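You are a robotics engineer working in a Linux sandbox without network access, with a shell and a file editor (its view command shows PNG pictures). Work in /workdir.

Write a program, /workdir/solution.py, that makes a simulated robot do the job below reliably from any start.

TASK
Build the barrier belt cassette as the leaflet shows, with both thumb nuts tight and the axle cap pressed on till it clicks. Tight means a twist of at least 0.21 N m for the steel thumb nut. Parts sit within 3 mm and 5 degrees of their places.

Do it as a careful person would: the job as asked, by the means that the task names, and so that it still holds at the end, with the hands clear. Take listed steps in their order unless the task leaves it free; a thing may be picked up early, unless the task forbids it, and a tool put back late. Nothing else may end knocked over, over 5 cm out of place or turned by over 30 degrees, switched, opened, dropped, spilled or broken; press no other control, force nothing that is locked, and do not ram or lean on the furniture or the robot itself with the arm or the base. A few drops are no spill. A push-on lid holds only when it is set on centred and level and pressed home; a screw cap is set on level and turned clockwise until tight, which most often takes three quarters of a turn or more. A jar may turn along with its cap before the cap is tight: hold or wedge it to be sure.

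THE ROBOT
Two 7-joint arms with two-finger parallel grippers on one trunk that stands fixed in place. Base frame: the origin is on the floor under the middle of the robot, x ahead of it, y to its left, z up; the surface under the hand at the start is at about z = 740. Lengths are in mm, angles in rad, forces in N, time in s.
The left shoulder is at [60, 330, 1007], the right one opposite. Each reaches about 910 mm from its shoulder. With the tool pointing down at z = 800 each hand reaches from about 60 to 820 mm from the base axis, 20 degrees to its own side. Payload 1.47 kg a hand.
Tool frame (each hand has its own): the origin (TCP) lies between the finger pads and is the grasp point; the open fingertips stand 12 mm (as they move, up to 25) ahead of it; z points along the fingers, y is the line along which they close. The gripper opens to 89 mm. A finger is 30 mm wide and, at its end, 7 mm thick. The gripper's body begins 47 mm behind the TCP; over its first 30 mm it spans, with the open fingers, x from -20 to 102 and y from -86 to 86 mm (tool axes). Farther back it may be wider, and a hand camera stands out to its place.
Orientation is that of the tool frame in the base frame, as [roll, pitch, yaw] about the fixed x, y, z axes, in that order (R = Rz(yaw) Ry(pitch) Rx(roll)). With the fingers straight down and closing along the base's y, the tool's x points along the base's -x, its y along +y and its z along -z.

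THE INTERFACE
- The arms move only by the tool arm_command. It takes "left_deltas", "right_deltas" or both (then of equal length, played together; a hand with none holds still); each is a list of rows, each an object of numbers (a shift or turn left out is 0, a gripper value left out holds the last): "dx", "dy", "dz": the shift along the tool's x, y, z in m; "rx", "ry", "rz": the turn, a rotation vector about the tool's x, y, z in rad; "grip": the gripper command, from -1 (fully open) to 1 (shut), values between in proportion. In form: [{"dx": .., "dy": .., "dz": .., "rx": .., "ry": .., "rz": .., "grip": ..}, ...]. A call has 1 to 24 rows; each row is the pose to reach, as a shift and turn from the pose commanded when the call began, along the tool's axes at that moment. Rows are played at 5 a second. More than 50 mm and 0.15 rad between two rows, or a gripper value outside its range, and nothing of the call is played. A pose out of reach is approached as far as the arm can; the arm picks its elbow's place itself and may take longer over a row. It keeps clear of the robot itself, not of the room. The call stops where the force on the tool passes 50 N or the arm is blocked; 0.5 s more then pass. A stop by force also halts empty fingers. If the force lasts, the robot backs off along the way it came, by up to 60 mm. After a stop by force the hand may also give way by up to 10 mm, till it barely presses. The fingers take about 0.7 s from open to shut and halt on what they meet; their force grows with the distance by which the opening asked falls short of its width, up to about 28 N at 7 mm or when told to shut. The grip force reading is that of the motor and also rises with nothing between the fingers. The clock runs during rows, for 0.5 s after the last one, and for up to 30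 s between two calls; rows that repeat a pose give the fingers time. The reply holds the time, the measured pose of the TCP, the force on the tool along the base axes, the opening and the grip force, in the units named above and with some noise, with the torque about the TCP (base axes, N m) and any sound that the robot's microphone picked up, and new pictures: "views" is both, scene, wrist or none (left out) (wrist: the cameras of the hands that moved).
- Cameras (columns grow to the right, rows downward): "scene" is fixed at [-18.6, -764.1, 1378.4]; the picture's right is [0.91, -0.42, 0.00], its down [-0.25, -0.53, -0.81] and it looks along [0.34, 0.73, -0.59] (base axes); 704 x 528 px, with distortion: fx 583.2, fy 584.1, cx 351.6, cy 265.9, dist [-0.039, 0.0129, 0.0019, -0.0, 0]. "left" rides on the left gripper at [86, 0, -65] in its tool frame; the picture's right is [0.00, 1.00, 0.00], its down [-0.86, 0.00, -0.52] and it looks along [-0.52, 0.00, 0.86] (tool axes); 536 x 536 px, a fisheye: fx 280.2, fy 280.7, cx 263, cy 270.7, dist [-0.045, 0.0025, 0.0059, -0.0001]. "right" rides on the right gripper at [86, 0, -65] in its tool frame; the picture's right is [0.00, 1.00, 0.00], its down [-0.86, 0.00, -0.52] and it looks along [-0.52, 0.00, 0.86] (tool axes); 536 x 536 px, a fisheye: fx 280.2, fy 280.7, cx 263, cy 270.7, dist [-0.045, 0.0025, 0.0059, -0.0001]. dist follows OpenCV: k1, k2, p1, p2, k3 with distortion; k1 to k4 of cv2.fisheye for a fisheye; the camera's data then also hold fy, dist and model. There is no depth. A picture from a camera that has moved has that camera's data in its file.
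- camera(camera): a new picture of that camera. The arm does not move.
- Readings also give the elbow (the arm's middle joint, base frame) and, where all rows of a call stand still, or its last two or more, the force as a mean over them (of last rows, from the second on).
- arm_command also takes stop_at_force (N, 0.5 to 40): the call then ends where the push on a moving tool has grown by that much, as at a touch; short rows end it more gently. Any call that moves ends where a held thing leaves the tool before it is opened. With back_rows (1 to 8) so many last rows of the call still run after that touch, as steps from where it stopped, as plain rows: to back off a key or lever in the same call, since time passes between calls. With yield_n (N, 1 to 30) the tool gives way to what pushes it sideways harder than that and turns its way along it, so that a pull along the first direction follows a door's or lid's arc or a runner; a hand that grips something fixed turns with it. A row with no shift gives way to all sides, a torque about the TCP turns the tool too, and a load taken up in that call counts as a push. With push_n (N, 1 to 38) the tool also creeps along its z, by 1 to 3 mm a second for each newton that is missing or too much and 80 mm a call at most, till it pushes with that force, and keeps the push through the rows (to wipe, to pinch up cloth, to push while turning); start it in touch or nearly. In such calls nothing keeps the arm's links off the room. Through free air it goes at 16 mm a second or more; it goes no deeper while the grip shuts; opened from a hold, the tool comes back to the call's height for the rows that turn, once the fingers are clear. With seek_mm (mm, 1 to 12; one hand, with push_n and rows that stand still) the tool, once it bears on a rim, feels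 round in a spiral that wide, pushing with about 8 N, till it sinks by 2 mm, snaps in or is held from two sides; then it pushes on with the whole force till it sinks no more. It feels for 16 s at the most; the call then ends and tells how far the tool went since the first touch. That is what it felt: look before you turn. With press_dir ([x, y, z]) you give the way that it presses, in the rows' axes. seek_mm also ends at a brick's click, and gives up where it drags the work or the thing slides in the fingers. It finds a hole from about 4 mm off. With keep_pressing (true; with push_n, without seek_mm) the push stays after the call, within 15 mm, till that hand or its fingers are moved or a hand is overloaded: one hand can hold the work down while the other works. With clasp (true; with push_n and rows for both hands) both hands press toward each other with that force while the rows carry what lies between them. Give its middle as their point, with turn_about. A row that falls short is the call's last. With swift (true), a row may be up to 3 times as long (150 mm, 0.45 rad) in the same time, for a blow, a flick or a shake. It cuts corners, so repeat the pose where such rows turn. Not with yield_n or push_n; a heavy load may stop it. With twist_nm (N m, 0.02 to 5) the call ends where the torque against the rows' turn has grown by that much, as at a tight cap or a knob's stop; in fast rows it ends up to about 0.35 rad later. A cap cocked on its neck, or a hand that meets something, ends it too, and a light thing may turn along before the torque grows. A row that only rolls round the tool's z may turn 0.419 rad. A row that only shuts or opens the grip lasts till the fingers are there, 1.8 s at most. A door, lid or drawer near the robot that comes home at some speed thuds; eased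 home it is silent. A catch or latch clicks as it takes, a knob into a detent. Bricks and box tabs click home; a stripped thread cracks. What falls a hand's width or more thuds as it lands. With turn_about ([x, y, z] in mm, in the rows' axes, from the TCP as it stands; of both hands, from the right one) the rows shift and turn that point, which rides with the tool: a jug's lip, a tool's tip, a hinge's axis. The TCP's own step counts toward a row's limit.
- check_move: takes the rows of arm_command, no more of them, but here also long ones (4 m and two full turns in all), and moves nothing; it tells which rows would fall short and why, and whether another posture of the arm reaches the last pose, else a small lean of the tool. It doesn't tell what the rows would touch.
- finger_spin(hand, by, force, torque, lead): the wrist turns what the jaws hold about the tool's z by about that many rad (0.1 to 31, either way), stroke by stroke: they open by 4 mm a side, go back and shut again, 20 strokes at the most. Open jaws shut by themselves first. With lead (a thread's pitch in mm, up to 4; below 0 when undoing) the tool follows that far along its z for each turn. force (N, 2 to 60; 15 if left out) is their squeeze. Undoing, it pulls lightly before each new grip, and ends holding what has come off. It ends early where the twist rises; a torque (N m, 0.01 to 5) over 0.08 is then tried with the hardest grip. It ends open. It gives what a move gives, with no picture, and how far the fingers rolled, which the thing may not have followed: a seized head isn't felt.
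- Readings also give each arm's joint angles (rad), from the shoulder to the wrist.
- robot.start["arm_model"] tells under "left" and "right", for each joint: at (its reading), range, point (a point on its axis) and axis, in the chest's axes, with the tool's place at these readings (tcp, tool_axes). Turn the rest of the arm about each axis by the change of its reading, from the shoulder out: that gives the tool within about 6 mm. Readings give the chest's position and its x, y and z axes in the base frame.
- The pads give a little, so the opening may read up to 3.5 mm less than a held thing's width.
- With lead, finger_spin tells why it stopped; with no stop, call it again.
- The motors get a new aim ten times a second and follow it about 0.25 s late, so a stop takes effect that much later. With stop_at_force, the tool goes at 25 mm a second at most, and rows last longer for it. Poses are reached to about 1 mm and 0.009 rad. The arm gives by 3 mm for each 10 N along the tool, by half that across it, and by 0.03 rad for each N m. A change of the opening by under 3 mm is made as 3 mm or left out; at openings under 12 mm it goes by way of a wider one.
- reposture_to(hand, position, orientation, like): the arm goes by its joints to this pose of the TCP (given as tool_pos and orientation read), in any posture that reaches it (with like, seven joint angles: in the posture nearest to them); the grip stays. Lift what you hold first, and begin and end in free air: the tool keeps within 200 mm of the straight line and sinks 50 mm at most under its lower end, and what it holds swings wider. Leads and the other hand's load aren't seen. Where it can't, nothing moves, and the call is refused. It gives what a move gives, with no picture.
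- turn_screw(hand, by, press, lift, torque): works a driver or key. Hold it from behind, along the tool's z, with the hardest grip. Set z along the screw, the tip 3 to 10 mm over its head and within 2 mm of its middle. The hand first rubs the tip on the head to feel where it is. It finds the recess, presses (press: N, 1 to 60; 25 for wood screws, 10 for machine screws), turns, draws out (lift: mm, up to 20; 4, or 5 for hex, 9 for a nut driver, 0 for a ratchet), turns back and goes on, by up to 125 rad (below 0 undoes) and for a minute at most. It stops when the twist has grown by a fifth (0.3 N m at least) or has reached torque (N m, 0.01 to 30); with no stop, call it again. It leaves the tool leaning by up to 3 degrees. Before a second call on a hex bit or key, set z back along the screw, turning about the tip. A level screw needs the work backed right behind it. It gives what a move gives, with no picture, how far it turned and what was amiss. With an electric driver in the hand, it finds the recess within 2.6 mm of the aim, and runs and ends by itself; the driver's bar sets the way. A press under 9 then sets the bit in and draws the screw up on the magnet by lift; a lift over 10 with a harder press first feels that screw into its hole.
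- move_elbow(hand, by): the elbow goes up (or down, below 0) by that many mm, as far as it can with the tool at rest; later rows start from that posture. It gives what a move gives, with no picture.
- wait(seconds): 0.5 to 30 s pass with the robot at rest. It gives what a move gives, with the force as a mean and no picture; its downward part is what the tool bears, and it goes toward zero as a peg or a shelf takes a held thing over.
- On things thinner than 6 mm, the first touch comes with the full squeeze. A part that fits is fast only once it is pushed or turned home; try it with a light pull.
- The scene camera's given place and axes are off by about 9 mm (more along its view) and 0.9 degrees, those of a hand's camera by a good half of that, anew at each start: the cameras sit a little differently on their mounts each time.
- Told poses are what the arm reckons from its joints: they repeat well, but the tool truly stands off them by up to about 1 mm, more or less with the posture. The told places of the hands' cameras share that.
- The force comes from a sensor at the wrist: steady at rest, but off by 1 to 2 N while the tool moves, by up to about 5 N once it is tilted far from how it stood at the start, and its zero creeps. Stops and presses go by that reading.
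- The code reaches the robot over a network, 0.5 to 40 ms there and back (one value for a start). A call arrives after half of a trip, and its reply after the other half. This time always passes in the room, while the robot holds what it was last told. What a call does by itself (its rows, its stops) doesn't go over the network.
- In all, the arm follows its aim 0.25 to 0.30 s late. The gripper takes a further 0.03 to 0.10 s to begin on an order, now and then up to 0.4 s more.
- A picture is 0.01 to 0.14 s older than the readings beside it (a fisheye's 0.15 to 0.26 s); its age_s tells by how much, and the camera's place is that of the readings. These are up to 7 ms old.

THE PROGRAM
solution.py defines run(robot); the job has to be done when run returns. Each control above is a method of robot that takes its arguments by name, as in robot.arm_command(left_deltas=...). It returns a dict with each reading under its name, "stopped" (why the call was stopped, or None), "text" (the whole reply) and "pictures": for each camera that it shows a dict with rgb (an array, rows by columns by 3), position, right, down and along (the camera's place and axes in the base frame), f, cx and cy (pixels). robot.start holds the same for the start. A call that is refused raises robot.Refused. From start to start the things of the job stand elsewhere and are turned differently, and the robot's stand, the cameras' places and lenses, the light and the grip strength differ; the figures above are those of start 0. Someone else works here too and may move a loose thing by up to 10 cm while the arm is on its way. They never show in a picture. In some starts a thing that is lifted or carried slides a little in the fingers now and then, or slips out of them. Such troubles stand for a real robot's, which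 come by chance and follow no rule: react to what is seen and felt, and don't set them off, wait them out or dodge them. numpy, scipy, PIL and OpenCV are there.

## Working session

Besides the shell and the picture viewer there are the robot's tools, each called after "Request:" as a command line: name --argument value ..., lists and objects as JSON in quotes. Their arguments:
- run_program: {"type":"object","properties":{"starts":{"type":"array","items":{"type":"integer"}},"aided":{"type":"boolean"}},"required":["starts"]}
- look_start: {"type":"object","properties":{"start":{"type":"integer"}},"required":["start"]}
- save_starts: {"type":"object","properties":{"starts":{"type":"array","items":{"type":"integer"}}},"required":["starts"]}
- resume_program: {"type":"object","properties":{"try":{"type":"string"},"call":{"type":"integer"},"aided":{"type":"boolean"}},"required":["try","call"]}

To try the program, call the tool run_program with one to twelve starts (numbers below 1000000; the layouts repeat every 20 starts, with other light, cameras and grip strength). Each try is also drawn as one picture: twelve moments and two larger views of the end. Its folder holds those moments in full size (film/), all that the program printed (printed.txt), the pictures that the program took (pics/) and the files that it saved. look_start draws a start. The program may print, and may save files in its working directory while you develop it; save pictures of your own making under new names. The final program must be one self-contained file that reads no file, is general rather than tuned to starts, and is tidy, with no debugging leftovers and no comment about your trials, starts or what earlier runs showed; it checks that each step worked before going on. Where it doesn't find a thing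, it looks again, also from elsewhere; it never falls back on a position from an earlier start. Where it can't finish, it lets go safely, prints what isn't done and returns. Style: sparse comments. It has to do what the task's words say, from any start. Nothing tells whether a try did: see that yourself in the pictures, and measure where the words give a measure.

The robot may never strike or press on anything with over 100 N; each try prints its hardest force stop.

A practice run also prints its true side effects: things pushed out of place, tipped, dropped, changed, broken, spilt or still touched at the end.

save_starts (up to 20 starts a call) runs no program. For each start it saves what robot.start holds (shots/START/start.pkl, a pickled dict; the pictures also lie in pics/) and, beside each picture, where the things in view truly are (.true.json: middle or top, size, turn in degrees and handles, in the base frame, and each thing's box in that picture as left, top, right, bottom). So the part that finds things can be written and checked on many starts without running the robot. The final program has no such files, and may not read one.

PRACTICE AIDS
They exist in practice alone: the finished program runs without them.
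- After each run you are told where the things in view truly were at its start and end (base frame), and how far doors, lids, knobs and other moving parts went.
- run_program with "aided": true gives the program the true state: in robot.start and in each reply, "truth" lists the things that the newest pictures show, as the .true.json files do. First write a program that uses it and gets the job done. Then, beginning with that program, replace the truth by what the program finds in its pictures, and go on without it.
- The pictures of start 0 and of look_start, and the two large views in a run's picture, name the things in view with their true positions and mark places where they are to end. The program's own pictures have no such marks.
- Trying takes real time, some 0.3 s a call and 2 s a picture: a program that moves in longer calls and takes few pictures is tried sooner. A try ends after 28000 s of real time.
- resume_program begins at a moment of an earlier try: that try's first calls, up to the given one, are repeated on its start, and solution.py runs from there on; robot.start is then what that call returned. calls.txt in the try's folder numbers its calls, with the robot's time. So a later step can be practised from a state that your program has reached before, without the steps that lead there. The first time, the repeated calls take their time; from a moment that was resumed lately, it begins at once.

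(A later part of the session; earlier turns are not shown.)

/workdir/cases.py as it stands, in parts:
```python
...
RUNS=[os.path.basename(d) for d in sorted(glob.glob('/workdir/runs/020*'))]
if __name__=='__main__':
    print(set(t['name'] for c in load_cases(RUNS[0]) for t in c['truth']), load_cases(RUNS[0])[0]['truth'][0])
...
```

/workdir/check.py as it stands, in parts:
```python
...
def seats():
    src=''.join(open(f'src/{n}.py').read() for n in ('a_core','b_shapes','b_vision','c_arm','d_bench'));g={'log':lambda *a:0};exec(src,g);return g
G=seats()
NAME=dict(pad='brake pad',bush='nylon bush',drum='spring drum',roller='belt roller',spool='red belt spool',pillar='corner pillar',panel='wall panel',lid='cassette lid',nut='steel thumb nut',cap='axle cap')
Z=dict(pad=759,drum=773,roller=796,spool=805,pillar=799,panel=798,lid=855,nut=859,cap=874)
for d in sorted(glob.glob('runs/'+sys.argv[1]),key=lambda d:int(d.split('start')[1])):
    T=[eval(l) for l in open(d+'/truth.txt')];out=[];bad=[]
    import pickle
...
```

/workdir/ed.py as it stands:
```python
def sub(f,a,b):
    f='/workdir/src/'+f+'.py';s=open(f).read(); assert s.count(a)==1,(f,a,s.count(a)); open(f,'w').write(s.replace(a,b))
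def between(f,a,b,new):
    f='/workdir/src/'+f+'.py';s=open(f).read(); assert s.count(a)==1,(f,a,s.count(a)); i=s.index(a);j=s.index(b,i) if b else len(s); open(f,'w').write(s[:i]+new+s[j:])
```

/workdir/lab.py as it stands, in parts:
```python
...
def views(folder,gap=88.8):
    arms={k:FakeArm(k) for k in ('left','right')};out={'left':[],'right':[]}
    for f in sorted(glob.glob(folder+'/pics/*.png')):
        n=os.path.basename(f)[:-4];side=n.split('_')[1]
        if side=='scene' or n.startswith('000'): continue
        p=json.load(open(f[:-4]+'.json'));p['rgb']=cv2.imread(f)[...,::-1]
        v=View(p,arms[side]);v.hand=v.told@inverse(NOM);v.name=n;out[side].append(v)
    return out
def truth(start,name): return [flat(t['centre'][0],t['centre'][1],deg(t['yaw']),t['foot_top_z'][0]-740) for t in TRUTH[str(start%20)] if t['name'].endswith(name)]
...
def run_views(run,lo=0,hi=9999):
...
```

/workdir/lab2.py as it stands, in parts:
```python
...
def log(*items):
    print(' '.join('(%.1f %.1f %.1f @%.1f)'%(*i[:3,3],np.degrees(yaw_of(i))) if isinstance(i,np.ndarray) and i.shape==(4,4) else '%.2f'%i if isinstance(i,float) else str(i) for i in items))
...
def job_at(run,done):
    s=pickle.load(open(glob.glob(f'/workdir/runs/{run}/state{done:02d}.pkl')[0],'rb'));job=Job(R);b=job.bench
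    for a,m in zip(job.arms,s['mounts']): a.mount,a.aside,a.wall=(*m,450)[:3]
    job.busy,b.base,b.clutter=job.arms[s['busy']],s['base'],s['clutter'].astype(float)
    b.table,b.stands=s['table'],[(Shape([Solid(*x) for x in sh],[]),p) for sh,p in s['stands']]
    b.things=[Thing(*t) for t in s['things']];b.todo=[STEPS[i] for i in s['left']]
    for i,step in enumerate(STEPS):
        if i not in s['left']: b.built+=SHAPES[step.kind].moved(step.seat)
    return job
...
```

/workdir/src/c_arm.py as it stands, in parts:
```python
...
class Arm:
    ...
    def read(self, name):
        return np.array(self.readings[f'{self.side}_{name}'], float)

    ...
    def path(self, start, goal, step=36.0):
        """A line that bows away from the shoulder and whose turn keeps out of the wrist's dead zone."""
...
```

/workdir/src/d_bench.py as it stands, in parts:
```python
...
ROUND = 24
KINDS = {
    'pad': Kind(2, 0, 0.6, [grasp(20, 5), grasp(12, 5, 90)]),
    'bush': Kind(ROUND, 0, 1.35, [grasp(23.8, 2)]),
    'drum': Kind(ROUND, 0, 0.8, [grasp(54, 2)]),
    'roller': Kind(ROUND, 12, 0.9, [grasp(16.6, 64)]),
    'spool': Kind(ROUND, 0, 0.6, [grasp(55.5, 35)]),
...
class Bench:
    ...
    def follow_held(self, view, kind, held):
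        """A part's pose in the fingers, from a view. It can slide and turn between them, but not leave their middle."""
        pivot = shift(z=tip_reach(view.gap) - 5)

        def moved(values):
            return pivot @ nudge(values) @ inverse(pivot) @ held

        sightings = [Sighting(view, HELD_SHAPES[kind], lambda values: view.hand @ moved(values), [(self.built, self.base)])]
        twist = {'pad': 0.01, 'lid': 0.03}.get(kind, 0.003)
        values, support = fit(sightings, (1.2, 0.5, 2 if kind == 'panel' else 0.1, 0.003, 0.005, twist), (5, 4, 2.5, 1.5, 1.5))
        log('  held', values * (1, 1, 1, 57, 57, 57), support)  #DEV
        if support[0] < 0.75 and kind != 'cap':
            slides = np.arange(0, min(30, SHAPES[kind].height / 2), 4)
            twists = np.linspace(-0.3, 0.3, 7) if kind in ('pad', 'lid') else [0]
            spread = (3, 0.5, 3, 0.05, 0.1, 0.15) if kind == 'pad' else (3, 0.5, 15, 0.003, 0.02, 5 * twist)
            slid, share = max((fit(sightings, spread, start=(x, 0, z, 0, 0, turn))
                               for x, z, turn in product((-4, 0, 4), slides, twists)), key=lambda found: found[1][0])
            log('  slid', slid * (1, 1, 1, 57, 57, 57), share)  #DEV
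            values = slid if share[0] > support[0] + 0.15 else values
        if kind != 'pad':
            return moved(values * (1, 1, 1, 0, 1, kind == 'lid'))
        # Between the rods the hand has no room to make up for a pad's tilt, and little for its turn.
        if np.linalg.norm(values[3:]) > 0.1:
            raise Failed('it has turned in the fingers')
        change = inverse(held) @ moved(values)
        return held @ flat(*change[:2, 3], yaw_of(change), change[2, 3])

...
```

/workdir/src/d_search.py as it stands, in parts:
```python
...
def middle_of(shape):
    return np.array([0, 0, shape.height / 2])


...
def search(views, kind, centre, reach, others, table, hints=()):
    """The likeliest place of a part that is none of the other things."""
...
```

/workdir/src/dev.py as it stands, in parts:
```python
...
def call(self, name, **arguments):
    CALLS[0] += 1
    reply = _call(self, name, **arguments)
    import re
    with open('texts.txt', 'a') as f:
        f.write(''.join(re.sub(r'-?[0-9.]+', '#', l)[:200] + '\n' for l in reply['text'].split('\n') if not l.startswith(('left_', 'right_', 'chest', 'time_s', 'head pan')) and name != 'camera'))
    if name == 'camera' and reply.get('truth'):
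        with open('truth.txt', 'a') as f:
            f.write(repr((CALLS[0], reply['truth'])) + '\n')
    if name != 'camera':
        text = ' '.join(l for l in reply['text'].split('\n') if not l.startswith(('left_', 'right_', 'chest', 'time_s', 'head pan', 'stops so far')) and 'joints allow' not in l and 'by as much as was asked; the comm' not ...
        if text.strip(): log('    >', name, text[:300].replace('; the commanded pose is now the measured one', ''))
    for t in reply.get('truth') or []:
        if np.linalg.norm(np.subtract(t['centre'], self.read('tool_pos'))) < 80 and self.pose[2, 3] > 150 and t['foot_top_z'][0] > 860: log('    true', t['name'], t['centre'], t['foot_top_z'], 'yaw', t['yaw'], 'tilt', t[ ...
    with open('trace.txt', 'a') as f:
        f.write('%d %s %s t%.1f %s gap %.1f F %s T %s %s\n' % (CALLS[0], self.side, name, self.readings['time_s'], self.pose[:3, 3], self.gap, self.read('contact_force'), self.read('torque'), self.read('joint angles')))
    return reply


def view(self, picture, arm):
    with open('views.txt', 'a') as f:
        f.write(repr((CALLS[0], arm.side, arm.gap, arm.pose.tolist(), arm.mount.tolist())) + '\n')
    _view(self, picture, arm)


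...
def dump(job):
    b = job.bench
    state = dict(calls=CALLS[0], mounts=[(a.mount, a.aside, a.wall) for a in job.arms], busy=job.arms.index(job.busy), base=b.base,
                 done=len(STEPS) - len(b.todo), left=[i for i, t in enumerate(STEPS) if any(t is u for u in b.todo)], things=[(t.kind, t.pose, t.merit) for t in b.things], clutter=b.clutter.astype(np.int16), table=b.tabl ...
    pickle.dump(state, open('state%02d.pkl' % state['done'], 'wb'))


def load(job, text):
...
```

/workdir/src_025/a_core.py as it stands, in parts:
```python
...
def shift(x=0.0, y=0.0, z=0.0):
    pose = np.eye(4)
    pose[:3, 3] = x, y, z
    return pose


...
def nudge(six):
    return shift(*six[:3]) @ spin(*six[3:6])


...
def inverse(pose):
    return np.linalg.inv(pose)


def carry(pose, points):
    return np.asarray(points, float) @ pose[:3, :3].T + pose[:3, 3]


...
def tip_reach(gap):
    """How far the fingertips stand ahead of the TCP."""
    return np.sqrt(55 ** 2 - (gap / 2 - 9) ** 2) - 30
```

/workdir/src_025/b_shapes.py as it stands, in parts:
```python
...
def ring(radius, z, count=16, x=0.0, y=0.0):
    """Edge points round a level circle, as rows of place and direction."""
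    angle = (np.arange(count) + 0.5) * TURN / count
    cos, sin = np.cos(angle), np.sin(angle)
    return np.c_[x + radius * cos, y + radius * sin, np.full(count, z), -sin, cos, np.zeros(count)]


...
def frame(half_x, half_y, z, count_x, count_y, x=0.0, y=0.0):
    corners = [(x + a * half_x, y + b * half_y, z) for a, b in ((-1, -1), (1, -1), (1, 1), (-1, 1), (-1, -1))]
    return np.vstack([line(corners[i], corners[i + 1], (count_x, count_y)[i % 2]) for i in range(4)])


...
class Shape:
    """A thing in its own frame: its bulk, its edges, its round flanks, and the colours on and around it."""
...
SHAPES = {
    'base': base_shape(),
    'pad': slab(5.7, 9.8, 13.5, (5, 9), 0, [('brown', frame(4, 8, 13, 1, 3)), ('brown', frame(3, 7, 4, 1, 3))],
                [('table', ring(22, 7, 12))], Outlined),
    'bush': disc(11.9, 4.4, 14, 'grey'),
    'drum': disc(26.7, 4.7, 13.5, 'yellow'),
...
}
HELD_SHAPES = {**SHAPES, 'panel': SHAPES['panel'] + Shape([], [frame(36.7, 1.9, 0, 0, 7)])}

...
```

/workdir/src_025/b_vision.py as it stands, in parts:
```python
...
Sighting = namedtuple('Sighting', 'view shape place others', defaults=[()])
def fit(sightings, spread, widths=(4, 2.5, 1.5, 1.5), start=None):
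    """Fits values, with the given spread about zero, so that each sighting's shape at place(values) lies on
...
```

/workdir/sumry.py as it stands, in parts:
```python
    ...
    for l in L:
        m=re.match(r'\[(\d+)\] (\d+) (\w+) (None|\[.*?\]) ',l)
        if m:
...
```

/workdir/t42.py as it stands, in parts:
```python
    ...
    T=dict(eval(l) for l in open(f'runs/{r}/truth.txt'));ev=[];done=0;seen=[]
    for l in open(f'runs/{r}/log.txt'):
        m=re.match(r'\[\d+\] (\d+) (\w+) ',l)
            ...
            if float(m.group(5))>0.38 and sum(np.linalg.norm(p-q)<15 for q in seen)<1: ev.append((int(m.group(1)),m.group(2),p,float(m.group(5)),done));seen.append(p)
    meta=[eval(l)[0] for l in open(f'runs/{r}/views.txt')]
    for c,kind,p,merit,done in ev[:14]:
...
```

View /workdir/v/c1.png

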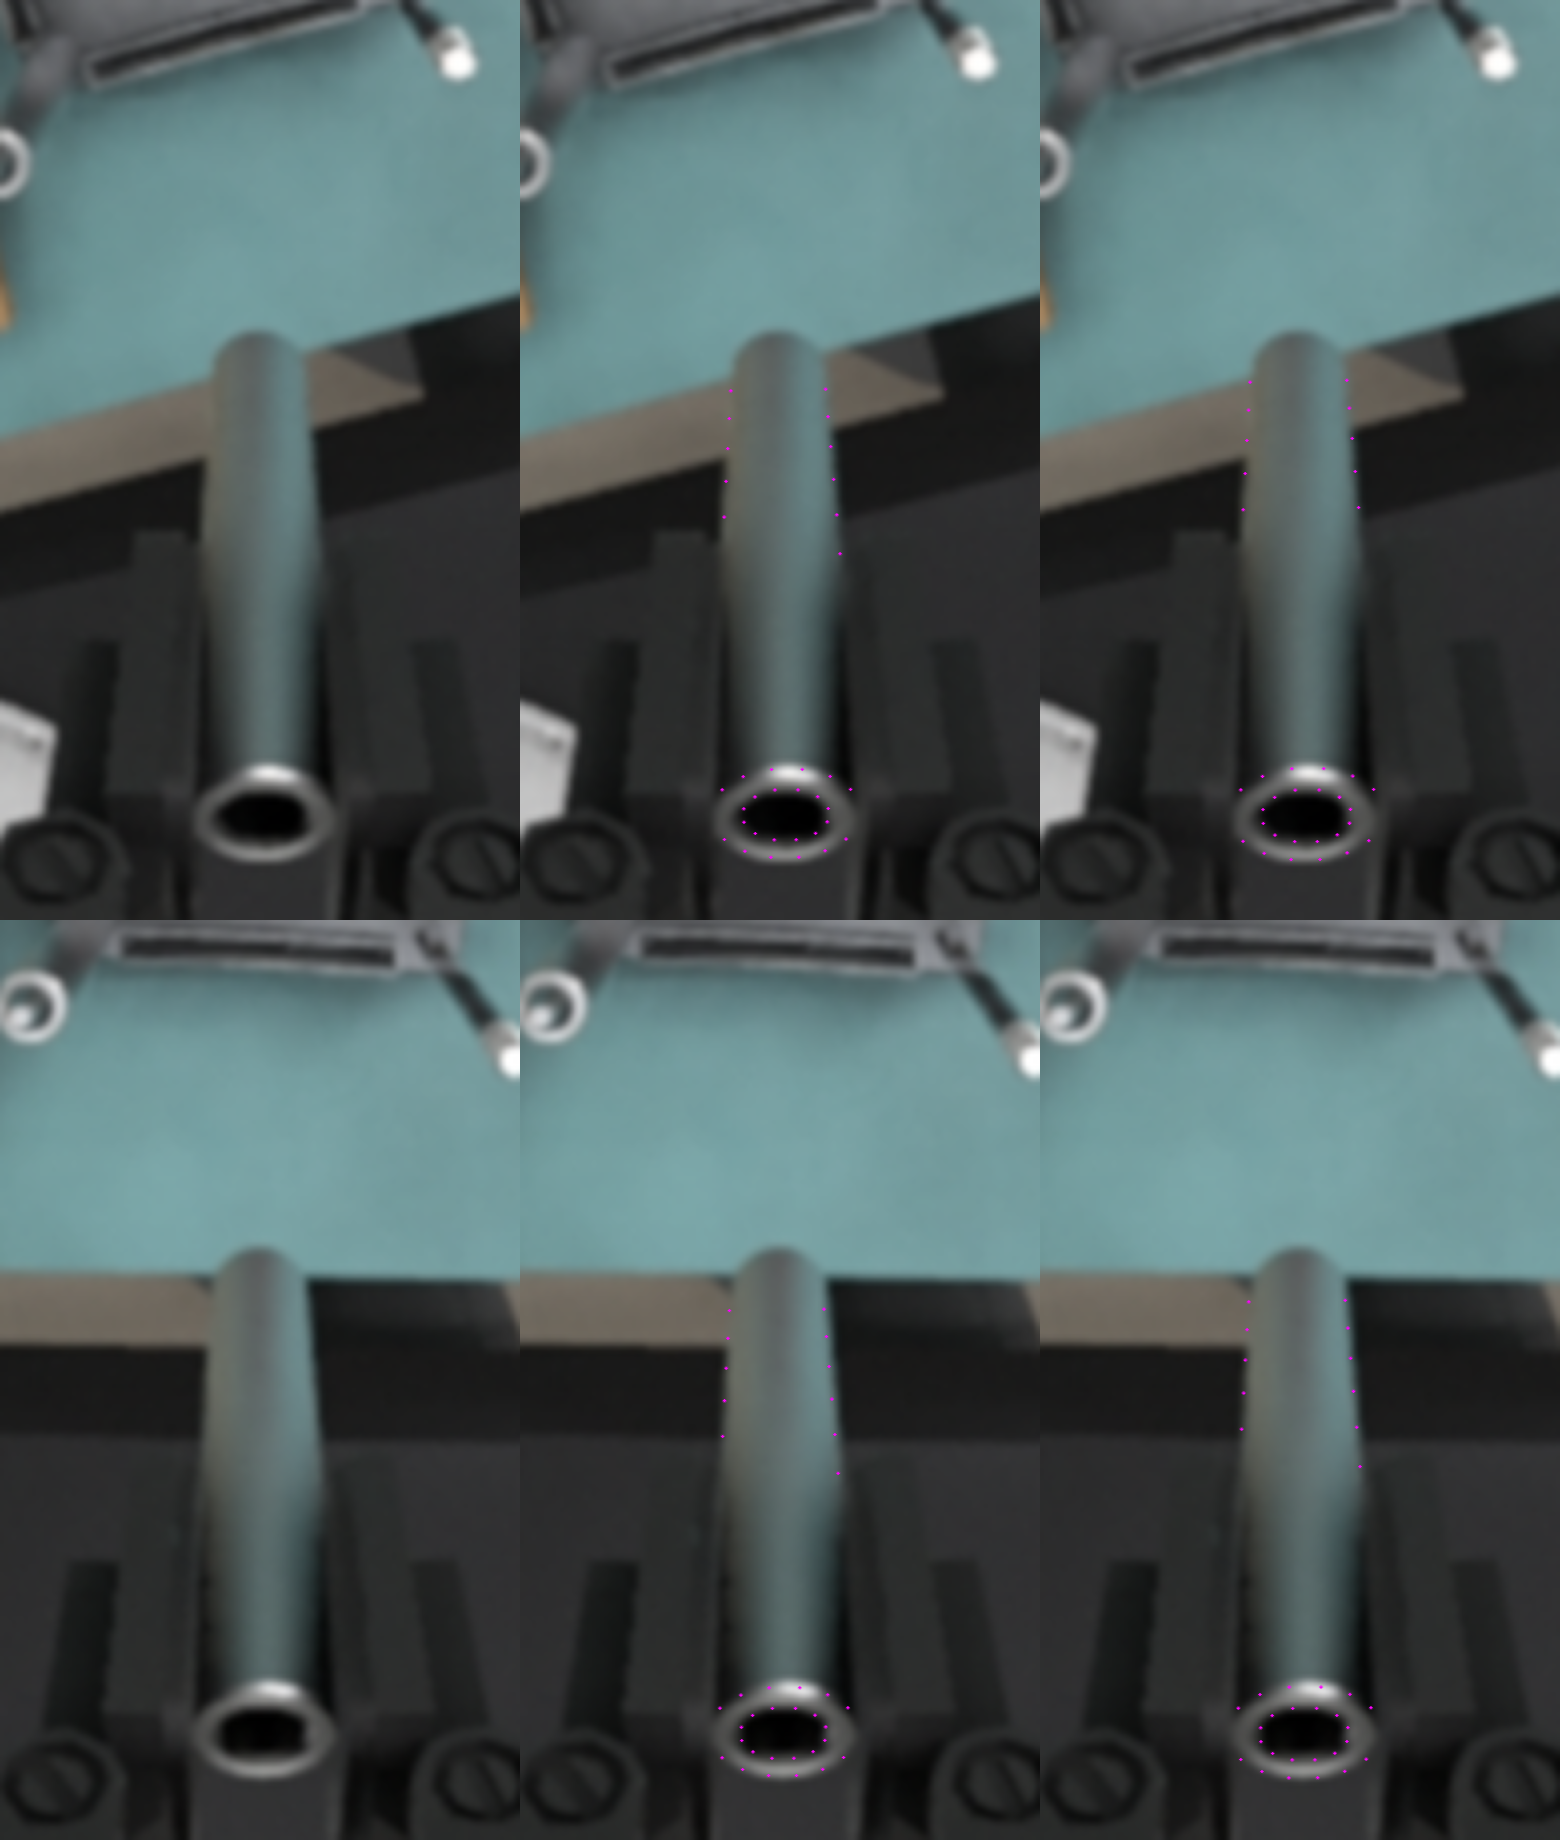

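```bash
cd /workdir && cat > t51.py <<'E'
from lab2 import *
import re,sys
NAME=dict(pad='brake pad',bush='nylon bush',drum='spring drum',roller='belt roller',spool='red belt spool',pillar='corner pillar',panel='wall panel',lid='cassette lid',nut='steel thumb nut',cap='axle cap')
def cases(pattern):
    for d in sorted(glob.glob('/workdir/runs/'+pattern)):
        if not os.path.exists(d+'/truth.txt'): continue
        T=dict(eval(l) for l in open(d+'/truth.txt'));V={m[0]:m for m in map(eval,open(d+'/views.txt'))}
        kind=None;first=False;L=open(d+'/log.txt').read().split('\n')
        for i,l in enumerate(L):
            m=re.match(r'\[(\d+)\] (\d+) (\w+) (None|\[.*?\]) ',l)
            if m: kind=m[3] if m[4]!='None' else None;first=True;step=int(m[2])
            m=re.match(r'\[(\d+)\]   held (.*)',l)
            if m and kind and first:
                first=False;c=int(m[1]);f=lambda l:[float(x) for x in re.findall(r'-?\d+\.?\d*',l.split(']',1)[1])]
                hand=np.array(V[c][3]);ts=[t for t in T.get(c,[]) if t['name']==NAME[kind] and t['foot_top_z'][0]>860 and np.hypot(*(t['centre'][:2]-hand[:2,3]))<40]
                if not ts or kind=='pad': continue
                t=ts[0];true=carry(inverse(hand),np.subtract(t['centre'],(0,0,740)))-carry(inverse(KINDS[kind].holds[0].tool),middle_of(SHAPES[kind]))
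                yield os.path.basename(d),c,step,kind,true,t['tilt'],f(l),f(L[i+1]) if 'slid' in L[i+1] else None
if __name__=='__main__':
    n=0
    for run,c,step,kind,true,tilt,A,B in cases('02[0-9]_*'):
        n+=1;used=B if B and B[-1]>A[-1]+0.15 else A
        if np.abs(true[[0,2]]).max()>2 or used is B or abs(used[0]-true[0])>1.8: print(run,c,kind,'true',true.round(1),tilt,'held',A[:3],A[4],A[-1],'slid',B and (B[:3],B[4],B[-1]),'USED' if used is B else '')
    print(n)
E
python3 t51.py
```

```text
021_start12 242 roller true [-1.3 -0.3  0.3] 0 held [0.97, 0.28, -0.01] 0.02 0.75 slid None 
021_start12 269 spool true [-1.2  0.   1. ] 0 held [0.89, -0.11, 0.05] 0.31 0.62 slid None 
021_start2 206 roller true [-0.7  0.2 -0.2] 1 held [1.24, -0.04, 0.01] -0.05 0.81 slid None 
021_start20 318 pillar true [ 0.3  0.  18.7] 1 held [-1.74, 0.26, -0.02] 0.04 0.24 slid None 
022_start2 226 roller true [ 2.3 -0.3 -0.1] 1 held [1.42, -0.54, 0.02] -0.1 0.83 slid None 
022_start4 128 bush true [ 0.5  0.3 -2.8] 0 held [-3.63, 0.03, -0.04] -0.03 0.54 slid None 
022_start4 353 pillar true [0.8 0.2 0.1] 0 held [-1.95, 0.13, -0.03] 0.11 0.64 slid None 
022_start4 404 pillar true [ 1.1 -0.4 21.7] 1 held [-0.92, -0.03, -0.01] 0.03 0.23 slid None 
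022_start9 468 panel true [ 0.1 -0.8  4.9] 0 held [1.55, -0.02, 1.94] 0.11 0.72 slid None 
025_start1 353 spool true [-0.9  0.1 -0.8] 0 held [2.03, -0.05, 0.08] 0.4 0.74 slid ([0.37, -0.07, 1.37], -0.08, 0.86) 
025_start12 133 bush true [-0.1 -0.7 -0.6] 0 held [0.04, 0.36, 0.0] 0.02 0.54 slid ([-3.03, 0.57, 2.64], 0.36, 0.77) USED
025_start12 159 drum true [-1.4 -0.1  0.8] 0 held [0.77, 0.24, -0.01] -0.18 0.86 slid None 
025_start12 237 spool true [-0.7  0.1  3.8] 0 held [1.1, -0.36, 0.02] 0.06 0.31 slid ([-0.74, -0.01, 5.52], 0.43, 0.79) USED
025_start12 979 panel true [0.5 0.  2.5] 0 held [-0.09, 0.16, 3.32] -0.02 0.78 slid None 
025_start19 1233 panel true [-7.1  0.  -0.1] 0 held [-1.34, 0.29, -0.28] -0.01 0.57 slid ([-5.21, -0.24, -1.44], -1.05, 0.84) USED
025_start19 1511 panel true [ 0.5 -0.6  5.8] 180 held [2.39, 0.3, 2.23] 0.12 0.75 slid ([2.95, 0.13, 2.05], -0.28, 0.78) 
025_start5 323 roller true [-1.4 -0.5  1. ] 1 held [0.75, -0.16, -0.0] 0.03 0.84 slid None 
027_start16 633 panel true [ 3.  -0.4  0. ] 0 held [2.44, -0.3, -0.83] 0.36 0.82 slid None 
029_start40 153 drum true [-1.2  0.5 -0.6] 1 held [-0.78, 0.24, -0.07] -0.44 0.62 slid ([-0.49, 0.29, -0.65], -0.91, 0.79) USED
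029_start43 306 roller true [-1.5 -0.  -0.1] 1 held [0.47, 1.25, -0.0] 0.03 0.9 slid None 
029_start47 243 spool true [-0.3  0.5  0.3] 0 held [0.22, -0.51, 0.02] 0.1 0.65 slid ([-0.91, -0.43, 1.14], 1.3, 0.83) USED
029_start47 368 pillar true [ 0.  -0.2  0.3] 0 held [-0.15, 0.03, -0.01] -0.01 0.53 slid ([3.05, 0.07, -2.49], 0.13, 0.69) USED
029_start48 307 pillar true [ 0.1 -0.5  0.5] 0 held [-2.04, 0.73, -0.03] 0.06 0.76 slid None 
029_start51 335 pillar true [-1.9  0.8 19.7] 1 held [-0.12, 1.0, -0.0] -0.01 0.23 slid ([-0.42, 1.06, 19.94], -0.52, 0.78) USED
029_start51 386 panel true [ 1.5 -0.1  4.5] 0 held [1.24, -0.2, 1.7] 0.05 0.73 slid ([-0.11, -0.14, 9.64], -0.65, 0.78) 
029_start51 412 panel true [-0.4 -0.9  4.4] 0 held [1.23, -0.22, 1.57] 0.1 0.83 slid None 
029_start51 465 lid true [-2.  -0.1 -0.3] 0 held [-0.15, 0.89, 0.05] -0.21 0.8 slid None 
029_start53 422 panel true [4.7 0.6 0.1] 0 held [1.64, 0.01, 0.55] 0.04 0.67 slid ([4.68, -0.15, -1.07], -0.01, 0.88) USED
029_start54 128 bush true [-0.7  0.1  1.1] 0 held [-1.02, -0.45, -0.01] -0.01 0.42 slid ([-1.67, -0.37, 0.35], 0.43, 0.69) USED
029_start54 231 spool true [0.4 0.4 0.5] 0 held [0.56, -0.16, 0.02] 0.08 0.66 slid ([-0.45, -0.12, 1.01], 0.96, 0.82) USED
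029_start54 307 pillar true [0.3 0.9 0.8] 0 held [-2.77, 1.22, -0.03] 0.13 0.71 slid ([-1.18, 1.29, -1.02], 0.74, 0.79) 
029_start54 357 pillar true [ 0.5 -0.3 -0.1] 0 held [-2.33, 0.63, -0.03] 0.15 0.82 slid None 
029_start56 169 bush true [ 0.7 -0.5 -2. ] 0 held [-2.63, -0.06, -0.03] -0.04 0.5 slid ([0.38, 0.07, -3.04], -0.46, 0.75) USED
029_start56 368 pillar true [ 0.6 -0.4 -0.3] 1 held [-1.67, -0.04, -0.03] 0.05 0.76 slid None 
029_start56 393 pillar true [ 0.3 -0.7 -0.1] 1 held [-1.89, -0.07, -0.03] 0.08 0.74 slid ([0.77, 0.11, -2.13], 0.03, 0.85) 
029_start56 418 pillar true [ 0.8 -0.8 -0.6] 0 held [-2.12, -0.02, -0.03] 0.04 0.71 slid ([0.46, 0.04, -2.1], -0.18, 0.71) 
029_start56 443 pillar true [ 0.9 -1.5  0.3] 0 held [-1.28, -0.23, -0.02] 0.04 0.79 slid None 
029_start64 167 drum true [ 0.9 -0.3 -0.4] 0 held [-1.14, 0.18, -0.05] -0.44 0.57 slid ([-2.93, -0.0, 0.62], 0.18, 0.84) USED
029_start64 366 pillar true [ 0.1  0.3 -0.1] 0 held [-2.02, 0.18, -0.03] 0.06 0.68 slid ([-0.38, 0.33, -1.23], 0.29, 0.72) 
435
```

```bash
cd /workdir && cat > t52.py <<'E'
from t51 import *
import pickle
out=[]
for run,c,step,kind,true,tilt,A,B in cases('02[0-9]_*'):
    folder='/workdir/runs/'+run
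    if not os.path.exists(folder+f'/state{step:02d}.pkl'): continue
    v=run_views(run,c,c).get(c)
    if v is None: continue
    v.colours=None;v.image=v.image.astype(np.float16)
    base=pickle.load(open(folder+f'/state{step:02d}.pkl','rb'))['base']
    out.append((run,c,step,kind,true,tilt,v,base))
pickle.dump(out,open('/tmp/held.pkl','wb'));print(len(out))
E
time python3 t52.py; ls -la /tmp/held.pkl
```

```text
435
-rw-r--r-- 1 agent agent 750295925 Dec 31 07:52 /tmp/held.pkl
real	0m33.088s
user	0m26.584s
sys	0m4.397s
```

```bash
cd /workdir && cat > t53.py <<'E'
from lab2 import *
import sys
data=pickle.load(open('/tmp/held.pkl','rb'))
def footed(kind):
    sh=HELD_SHAPES[kind];r=sh.solids[0].half_x
    return sh+Shape([],[ring(r,0,24)]) if kind in('pillar','roller') else sh
def est(view,kind,base,shape,xs,zs0,gain,wide):
    held=inverse(KINDS[kind].holds[0].tool);pivot=shift(z=tip_reach(view.gap)-5)
    moved=lambda v: pivot@nudge(v)@inverse(pivot)@held
    S=[Sighting(view,shape,lambda v:view.hand@moved(v),[(SHAPES['base'],base)])]
    twist=0.003
    v,s=fit(S,(1.2,0.5,2 if kind=='panel' else zs0,0.003,0.005,twist),(5,4,2.5,1.5,1.5))
    if s[0]<0.75:
        slides=np.arange(0,min(30,SHAPES[kind].height/2),4)
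        x=3 if kind=='panel' else xs
        w,t=max((fit(S,(x,0.5,15,0.003,wide,5*twist),start=(x0,0,z,0,0,0)) for x0,z in product((-4,0,4) if x>2 else [0],slides)),key=lambda f:f[1][0])
        if t[0]>s[0]+gain: v,s=w,t
    p=carry(moved(v*(1,1,1,0,1,0)),(0,0,0))-carry(held,(0,0,0))
    return p,s[0]
variants={'old':(False,3,0.1,0.15,0.02),'tight':(False,1,0.1,0.15,0.005),'foot':(True,1,0.1,0.15,0.005),'footz':(True,1,0.7,0.15,0.005),'z':(False,1,0.7,0.15,0.005)}
res={}
for run,c,step,kind,true,tilt,v,base in data:
    if kind in('lid','nut','cap'): continue
    v.image=v.image.astype(np.float32)
    for name,(foot,*a) in variants.items():
        if foot and kind not in('pillar','roller'): continue
        p,s=est(v,kind,base,footed(kind) if foot else HELD_SHAPES[kind],*a)
        res.setdefault((kind,name),[]).append((*(p-true),s,*p))
    v.image=None
for (kind,name),r in sorted(res.items()):
    r=np.array(r);print('%-7s %-6s n%3d x err mean %.2f sd %.2f max %.1f  y sd %.2f  z sd %.2f max %.1f  sup %.2f  est x sd %.2f'%(kind,name,len(r),r[:,0].mean(),r[:,0].std(),np.abs(r[:,0]).max(),r[:,1].std(),r[:,2].std(),np.abs(r[:,2]).max(),r[:,3].mean(),r[:,4].std()))
k={}
for run,c,step,kind,true,*_ in data: k.setdefault(kind,[]).append(true)
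for kind,t in k.items(): print(kind,'true x mean %.2f sd %.2f max %.1f'%(np.mean(t,0)[0],np.std(t,0)[0],np.abs(t)[:,0].max()))
E
time python3 t53.py
```

```text
bush    old    n 72 x err mean 0.16 sd 0.77 max 3.2  y sd 0.52  z sd 0.54 max 2.8  sup 0.75  est x sd 0.88
bush    tight  n 72 x err mean 0.22 sd 0.66 max 2.1  y sd 0.51  z sd 0.44 max 1.1  sup 0.74  est x sd 0.78
bush    z      n 72 x err mean 0.26 sd 0.68 max 2.2  y sd 0.51  z sd 0.42 max 1.1  sup 0.74  est x sd 0.63
drum    old    n 38 x err mean 0.21 sd 0.98 max 3.5  y sd 0.53  z sd 0.44 max 1.3  sup 0.82  est x sd 0.86
drum    tight  n 38 x err mean 0.35 sd 0.71 max 2.2  y sd 0.54  z sd 0.48 max 1.1  sup 0.80  est x sd 0.64
drum    z      n 38 x err mean 0.84 sd 0.73 max 2.2  y sd 0.51  z sd 0.37 max 1.1  sup 0.83  est x sd 0.50
panel   old    n 78 x err mean 0.16 sd 0.89 max 5.5  y sd 0.50  z sd 1.04 max 3.8  sup 0.81  est x sd 0.96
panel   tight  n 78 x err mean 0.16 sd 0.88 max 5.5  y sd 0.50  z sd 1.04 max 3.8  sup 0.81  est x sd 0.96
panel   z      n 78 x err mean 0.16 sd 0.88 max 5.5  y sd 0.50  z sd 1.04 max 3.8  sup 0.81  est x sd 0.96
pillar  foot   n129 x err mean -0.29 sd 0.73 max 2.6  y sd 0.67  z sd 0.44 max 1.8  sup 0.78  est x sd 0.83
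pillar  footz  n129 x err mean -0.29 sd 0.66 max 2.5  y sd 0.67  z sd 0.45 max 1.2  sup 0.79  est x sd 0.79
pillar  old    n129 x err mean 0.09 sd 0.96 max 2.6  y sd 0.67  z sd 0.51 max 2.3  sup 0.75  est x sd 0.92
pillar  tight  n129 x err mean 0.06 sd 0.97 max 2.6  y sd 0.67  z sd 0.44 max 1.9  sup 0.74  est x sd 0.91
pillar  z      n129 x err mean 0.27 sd 0.79 max 2.2  y sd 0.67  z sd 0.41 max 1.7  sup 0.75  est x sd 0.63
roller  foot   n 75 x err mean -0.12 sd 0.71 max 1.8  y sd 0.62  z sd 0.45 max 1.2  sup 0.82  est x sd 0.85
roller  footz  n 75 x err mean -0.18 sd 0.71 max 2.0  y sd 0.61  z sd 0.38 max 0.9  sup 0.83  est x sd 0.79
roller  old    n 75 x err mean 0.35 sd 1.02 max 3.9  y sd 0.60  z sd 0.52 max 2.0  sup 0.78  est x sd 1.05
roller  tight  n 75 x err mean 0.28 sd 0.88 max 2.2  y sd 0.60  z sd 0.45 max 1.2  sup 0.78  est x sd 0.92
roller  z      n 75 x err mean 0.41 sd 0.83 max 2.5  y sd 0.60  z sd 0.45 max 1.1  sup 0.78  est x sd 0.68
spool   old    n 37 x err mean 0.44 sd 0.75 max 1.9  y sd 0.50  z sd 0.69 max 1.9  sup 0.78  est x sd 0.80
spool   tight  n 37 x err mean 0.48 sd 0.69 max 1.7  y sd 0.50  z sd 0.66 max 1.7  sup 0.77  est x sd 0.77
spool   z      n 37 x err mean -0.13 sd 0.54 max 1.5  y sd 0.51  z sd 0.51 max 1.7  sup 0.79  est x sd 0.51
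bush true x mean -0.19 sd 0.72 max 1.8
drum true x mean -0.39 sd 0.70 max 1.7
roller true x mean -0.26 sd 0.89 max 2.3
spool true x mean -0.11 sd 0.58 max 1.2
pillar true x mean -0.18 sd 0.78 max 2.0
panel true x mean 0.47 sd 1.25 max 7.1
lid true x mean -0.95 sd 0.80 max 2.0
nut true x mean -0.67 sd 0.10 max 0.8
real	1m22.569s
user	1m20.726s
sys	0m0.430s
```

```bash
cd /workdir && python3 - <<'E'
from ed import *
between('d_bench',"        twist = {'pad': 0.01","        if kind != 'pad':","""        twist = {'pad': 0.01, 'lid': 0.03}.get(kind, 0.003)
        sink = {'panel': 2, 'pillar': 0.7, 'roller': 0.7, 'spool': 0.7}.get(kind, 0.1)
        values, support = fit(sightings, (1.2, 0.5, sink, 0.003, 0.005, twist), (5, 4, 2.5, 1.5, 1.5))
        log('  held', values * (1, 1, 1, 57, 57, 57), support)  #DEV
        if support[0] < 0.75 and kind != 'cap':
            slides = np.arange(0, min(30, SHAPES[kind].height / 2), 4)
            twists = np.linspace(-0.3, 0.3, 7) if kind in ('pad', 'lid') else [0]
            if KINDS[kind].turns == ROUND:
                shifts, spread = [0], (1, 0.5, 15, 0.003, 0.005, twist)
            else:
                shifts = -4, 0, 4
                spread = (3, 0.5, 3, 0.05, 0.1, 0.15) if kind == 'pad' else (3, 0.5, 15, 0.003, 0.02, 5 * twist)
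            slid, share = max((fit(sightings, spread, start=(x, 0, z, 0, 0, turn))
                               for x, z, turn in product(shifts, slides, twists)), key=lambda found: found[1][0])
            log('  slid', slid * (1, 1, 1, 57, 57, 57), share)  #DEV
            values = slid if share[0] > support[0] + 0.15 else values
""")
sub('b_shapes',"""HELD_SHAPES = {**SHAPES, 'panel': SHAPES['panel'] + Shape([], [frame(36.7, 1.9, 0, 0, 7)])}""","""FEET = {'panel': frame(36.7, 1.9, 0, 0, 7), 'roller': ring(8.3, 0, 24), 'pillar': ring(7.7, 0, 24)}
HELD_SHAPES = {**SHAPES, **{kind: SHAPES[kind] + Shape([], [foot]) for kind, foot in FEET.items()}}""")
E
cat > t54.py <<'E'
import glob,re,numpy as np
for d in sorted(glob.glob('runs/02[259]_*'))+sorted(glob.glob('runs/03*')):
    L=open(d+'/log.txt').read().split('\n');cur=None;rows=[]
    try: T=[eval(l) for l in open(d+'/truth.txt')]
    except: continue
    by=[t for t in T[0][1] if t['name']=='cassette base']
    if not by: continue
    for l in L:
        m=re.match(r'\[(\d+)\] (\d+) (\w+) (None|\[.*?\]) (\w+)',l)
        if m:
            cur=dict(seat=m[4][:4],arm=m[5][0],taps=[],yaw=None,tr=0) if m[3]=='pad' and m[4]!='None' else None
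            if cur: rows.append(cur)
        if not cur: continue
        m=re.search(r'true brake pad .* yaw (\S+) tilt (\S+)',l)
        if m and not cur['taps']: cur['yaw']=((float(m[1])-by[0]['yaw']+90)%180-90,m[2])
        m=re.search(r'  tap (\S+) (\S+) (\S+) (\S+) (\S+)',l)
        if m: cur['taps'].append('%s,%s:%s'%(m[1][:4],m[2][:4],m[4][:4]))
        if 'trouble' in l: cur['taps'].append('|'+l.split('trouble')[1][:12])
    for r in rows:
        if r['taps'] and 'dropped' not in r['taps'][0]: print(d[5:],r['seat'],r['arm'],r['yaw'],' '.join(r['taps']))
E
python3 t54.py
```

```text
022_start14 [-25 r (1.0, '0') 0,0:11.3
022_start14 [25. l (0.0, '0') 0,0:15.1 0,0:11.9
022_start17 [-25 r (1.0, '0') 0,0:11.8
022_start17 [25. r (0.0, '0') 0,0:11.9
022_start2 [25. r (-1.0, '0') 0,0:12.3
022_start2 [-25 r (0.0, '0') 0,0:11.9
022_start20 [25. r (0.0, '0') 0,0:11.7
022_start20 [-25 r (1.0, '0') | the way dow 0,0:13.9 0,0:14.5 0.60,0:14.5 -0.6,0:11.4
022_start21 [-25 r (0.0, '0') 0,0:11.3
022_start21 [25. r (-1.0, '0') 0,0:12.5
022_start3 [25. r (0.0, '0') 0,0:11.9
022_start3 [-25 r (0.0, '0') 0,0:11.9
022_start4 [-25 l (0.0, '0') 0,0:11.8
022_start4 [25. l (0.0, '0') 0,0:11.4
022_start9 [25. l (0.0, '0') 0,0:11.7
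022_start9 [-25 r (0.0, '1') 0,0:11.3
025_start0 [25. r (0.0, '1') 0,0:11.1
025_start0 [-25 r (1.0, '0') 0,0:11.7
025_start1 [-25 r (0.0, '0') 0,0:11.5
025_start1 [25. r (0.0, '0') 0,0:11.4
025_start10 [25. r (0.0, '0') 0,0:11.6
025_start10 [-25 r (0.0, '0') 0,0:11.5
025_start12 [25. r (0.0, '0') 0,0:12.3
025_start12 [-25 r (1.0, '0') 0,0:14.9 0,0:11.7
025_start15 [25. r (0.0, '0') 0,0:11.6
025_start15 [-25 r (0.0, '0') 0,0:15.0 0,0:11.7
025_start16 [25. r (-1.0, '0') 0,0:11.4
025_start16 [-25 r (1.0, '0') 0,0:11.8
025_start18 [25. l (0.0, '0') 0,0:11.5
025_start18 [-25 r (0.0, '0') 0,0:11.9
025_start19 [25. r (0.0, '0') 0,0:11.9
025_start19 [-25 r (9.0, '4') 0,0:15.7 0,0:15.7 0.60,0:15.5 -0.6,0:15.7 0,0.60:15.6 0,-0.6:15.5 1.20,0:15.9 -1.2,0:15.3 0.64,0.64:15.3 -0.6,0.64:15.4 -0.6,-0.6:16.2 0.64,-0.6:15.0 | it does not | the way dow
025_start19 [-25 r (13.0, '4') 0,0:16.0 0,0:17.1 0.60,0:15.9 -0.6,0:16.4 0,0.60:15.4 0,-0.6:16.5 1.20,0:15.5 -1.2,0:16.0 | it slipped 
025_start5 [-25 r (1.0, '0') 0,0:11.6
025_start5 [25. r (0.0, '0') 0,0:11.7
025_start6 [25. r (0.0, '0') 0,0:12.1
025_start6 [-25 l (0.0, '0') 0,0:11.1
025_start8 [-25 l (0.0, '0') 0,0:11.6
025_start8 [25. r (0.0, '180') 0,0:12.2
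029_start35 [25. r (0.0, '0') 0,0:11.8
029_start35 [-25 r (0.0, '0') | the way dow 0,0:11.3
029_start40 [25. r (0.0, '0') 0,0:11.6
029_start40 [-25 r (0.0, '0') 0,0:11.3
029_start41 [-25 r (0.0, '0') 0,0:11.8
029_start41 [25. r (-1.0, '0') 0,0:15.0 0,0:14.7 0.60,0:15.0 -0.6,0:11.5
029_start43 [25. r (0.0, '0') 0,0:11.8
029_start43 [-25 r (3.0, '2') 0,0:14.9 0,0:14.6 0.60,0:14.4 -0.6,0:15.0 | it does not 0,0:14.7 0,0.60:14.7 0,-0.6:14.3 1.20,0:16.4 -1.2,0:15.5 | it does not 0,0:14.2 0.64,0.64:15.8 -0.6,0.64:15.3 -0.6,-0.6:12.5
029_start47 [25. r (0.0, '0') 0,0:11.6
029_start47 [-25 r (0.0, '0') 0,0:14.0 0,0:14.1 0.60,0:14.2 -0.6,0:11.8
029_start48 [25. l (0.0, '0') 0,0:11.5
029_start48 [-25 r (0.0, '0') 0,0:11.1
029_start51 [25. r (0.0, '0') 0,0:11.9
029_start51 [-25 r (0.0, '0') 0,0:14.7 0,0:11.9
029_start53 [-25 r (0.0, '0') 0,0:11.7
029_start53 [25. r (0.0, '0') 0,0:11.5
029_start54 [-25 r (1.0, '0') 0,0:11.7
029_start54 [25. r (-1.0, '0') 0,0:11.9
029_start56 [25. r (0.0, '0') 0,0:12.1
029_start56 [-25 r (0.0, '0') 0,0:11.4
029_start59 [25. r (-1.0, '1') 0,0:12.1
029_start59 [-25 r (-1.0, '0') 0,0:15.5 0,0:12.4
029_start64 [25. r (-1.0, '0') 0,0:14.2 0,0:14.5 0.60,0:14.6 -0.6,0:11.2
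029_start64 [-25 l (0.0, '0') 0,0:12.1
```

```bash
cd /workdir && cat runs/029*/texts.txt | sort | uniq -c | sort -rn | cut -c1-220 | head -50; python3 -c "import pyflakes" ; grep -h calibrated runs/02[259]*/log.txt | awk '{print $NF}' | sort | uniq -c | head -8
```

```text
   3192 right joints allow a turn about the tool's z of: [#, #]
   2602 left joints allow a turn about the tool's z of: [#, #]
     72 strokes: #
     72 fingers rolled: #
     61 stopped in row # (right hand): the force on the tool changed by as much as was asked; the commanded pose now lies on the row's line, as far along as the tool got
     50 stopped in row # (left hand): the force on the tool changed by as much as was asked; the commanded pose now lies on the row's line, as far along as the tool got
     24 stopped: the twist at the wrist rose to the torque asked for
     12 heard: snap
     10 heard: thud
      8 stopped in row # (right hand): the held thing left the tool; the commanded pose is now the measured one
      1 stopped in row # (left hand): the held thing left the tool; the commanded pose is now the measured one
      1 0.63
      1 0.64
      2 0.65
      1 0.66
      1 0.67
      2 0.68
      4 0.69
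      2 0.70Traceback (most recent call last):
  File "<string>", line 1, in <module>
    import pyflakes
ModuleNotFoundError: No module named 'pyflakes'
```

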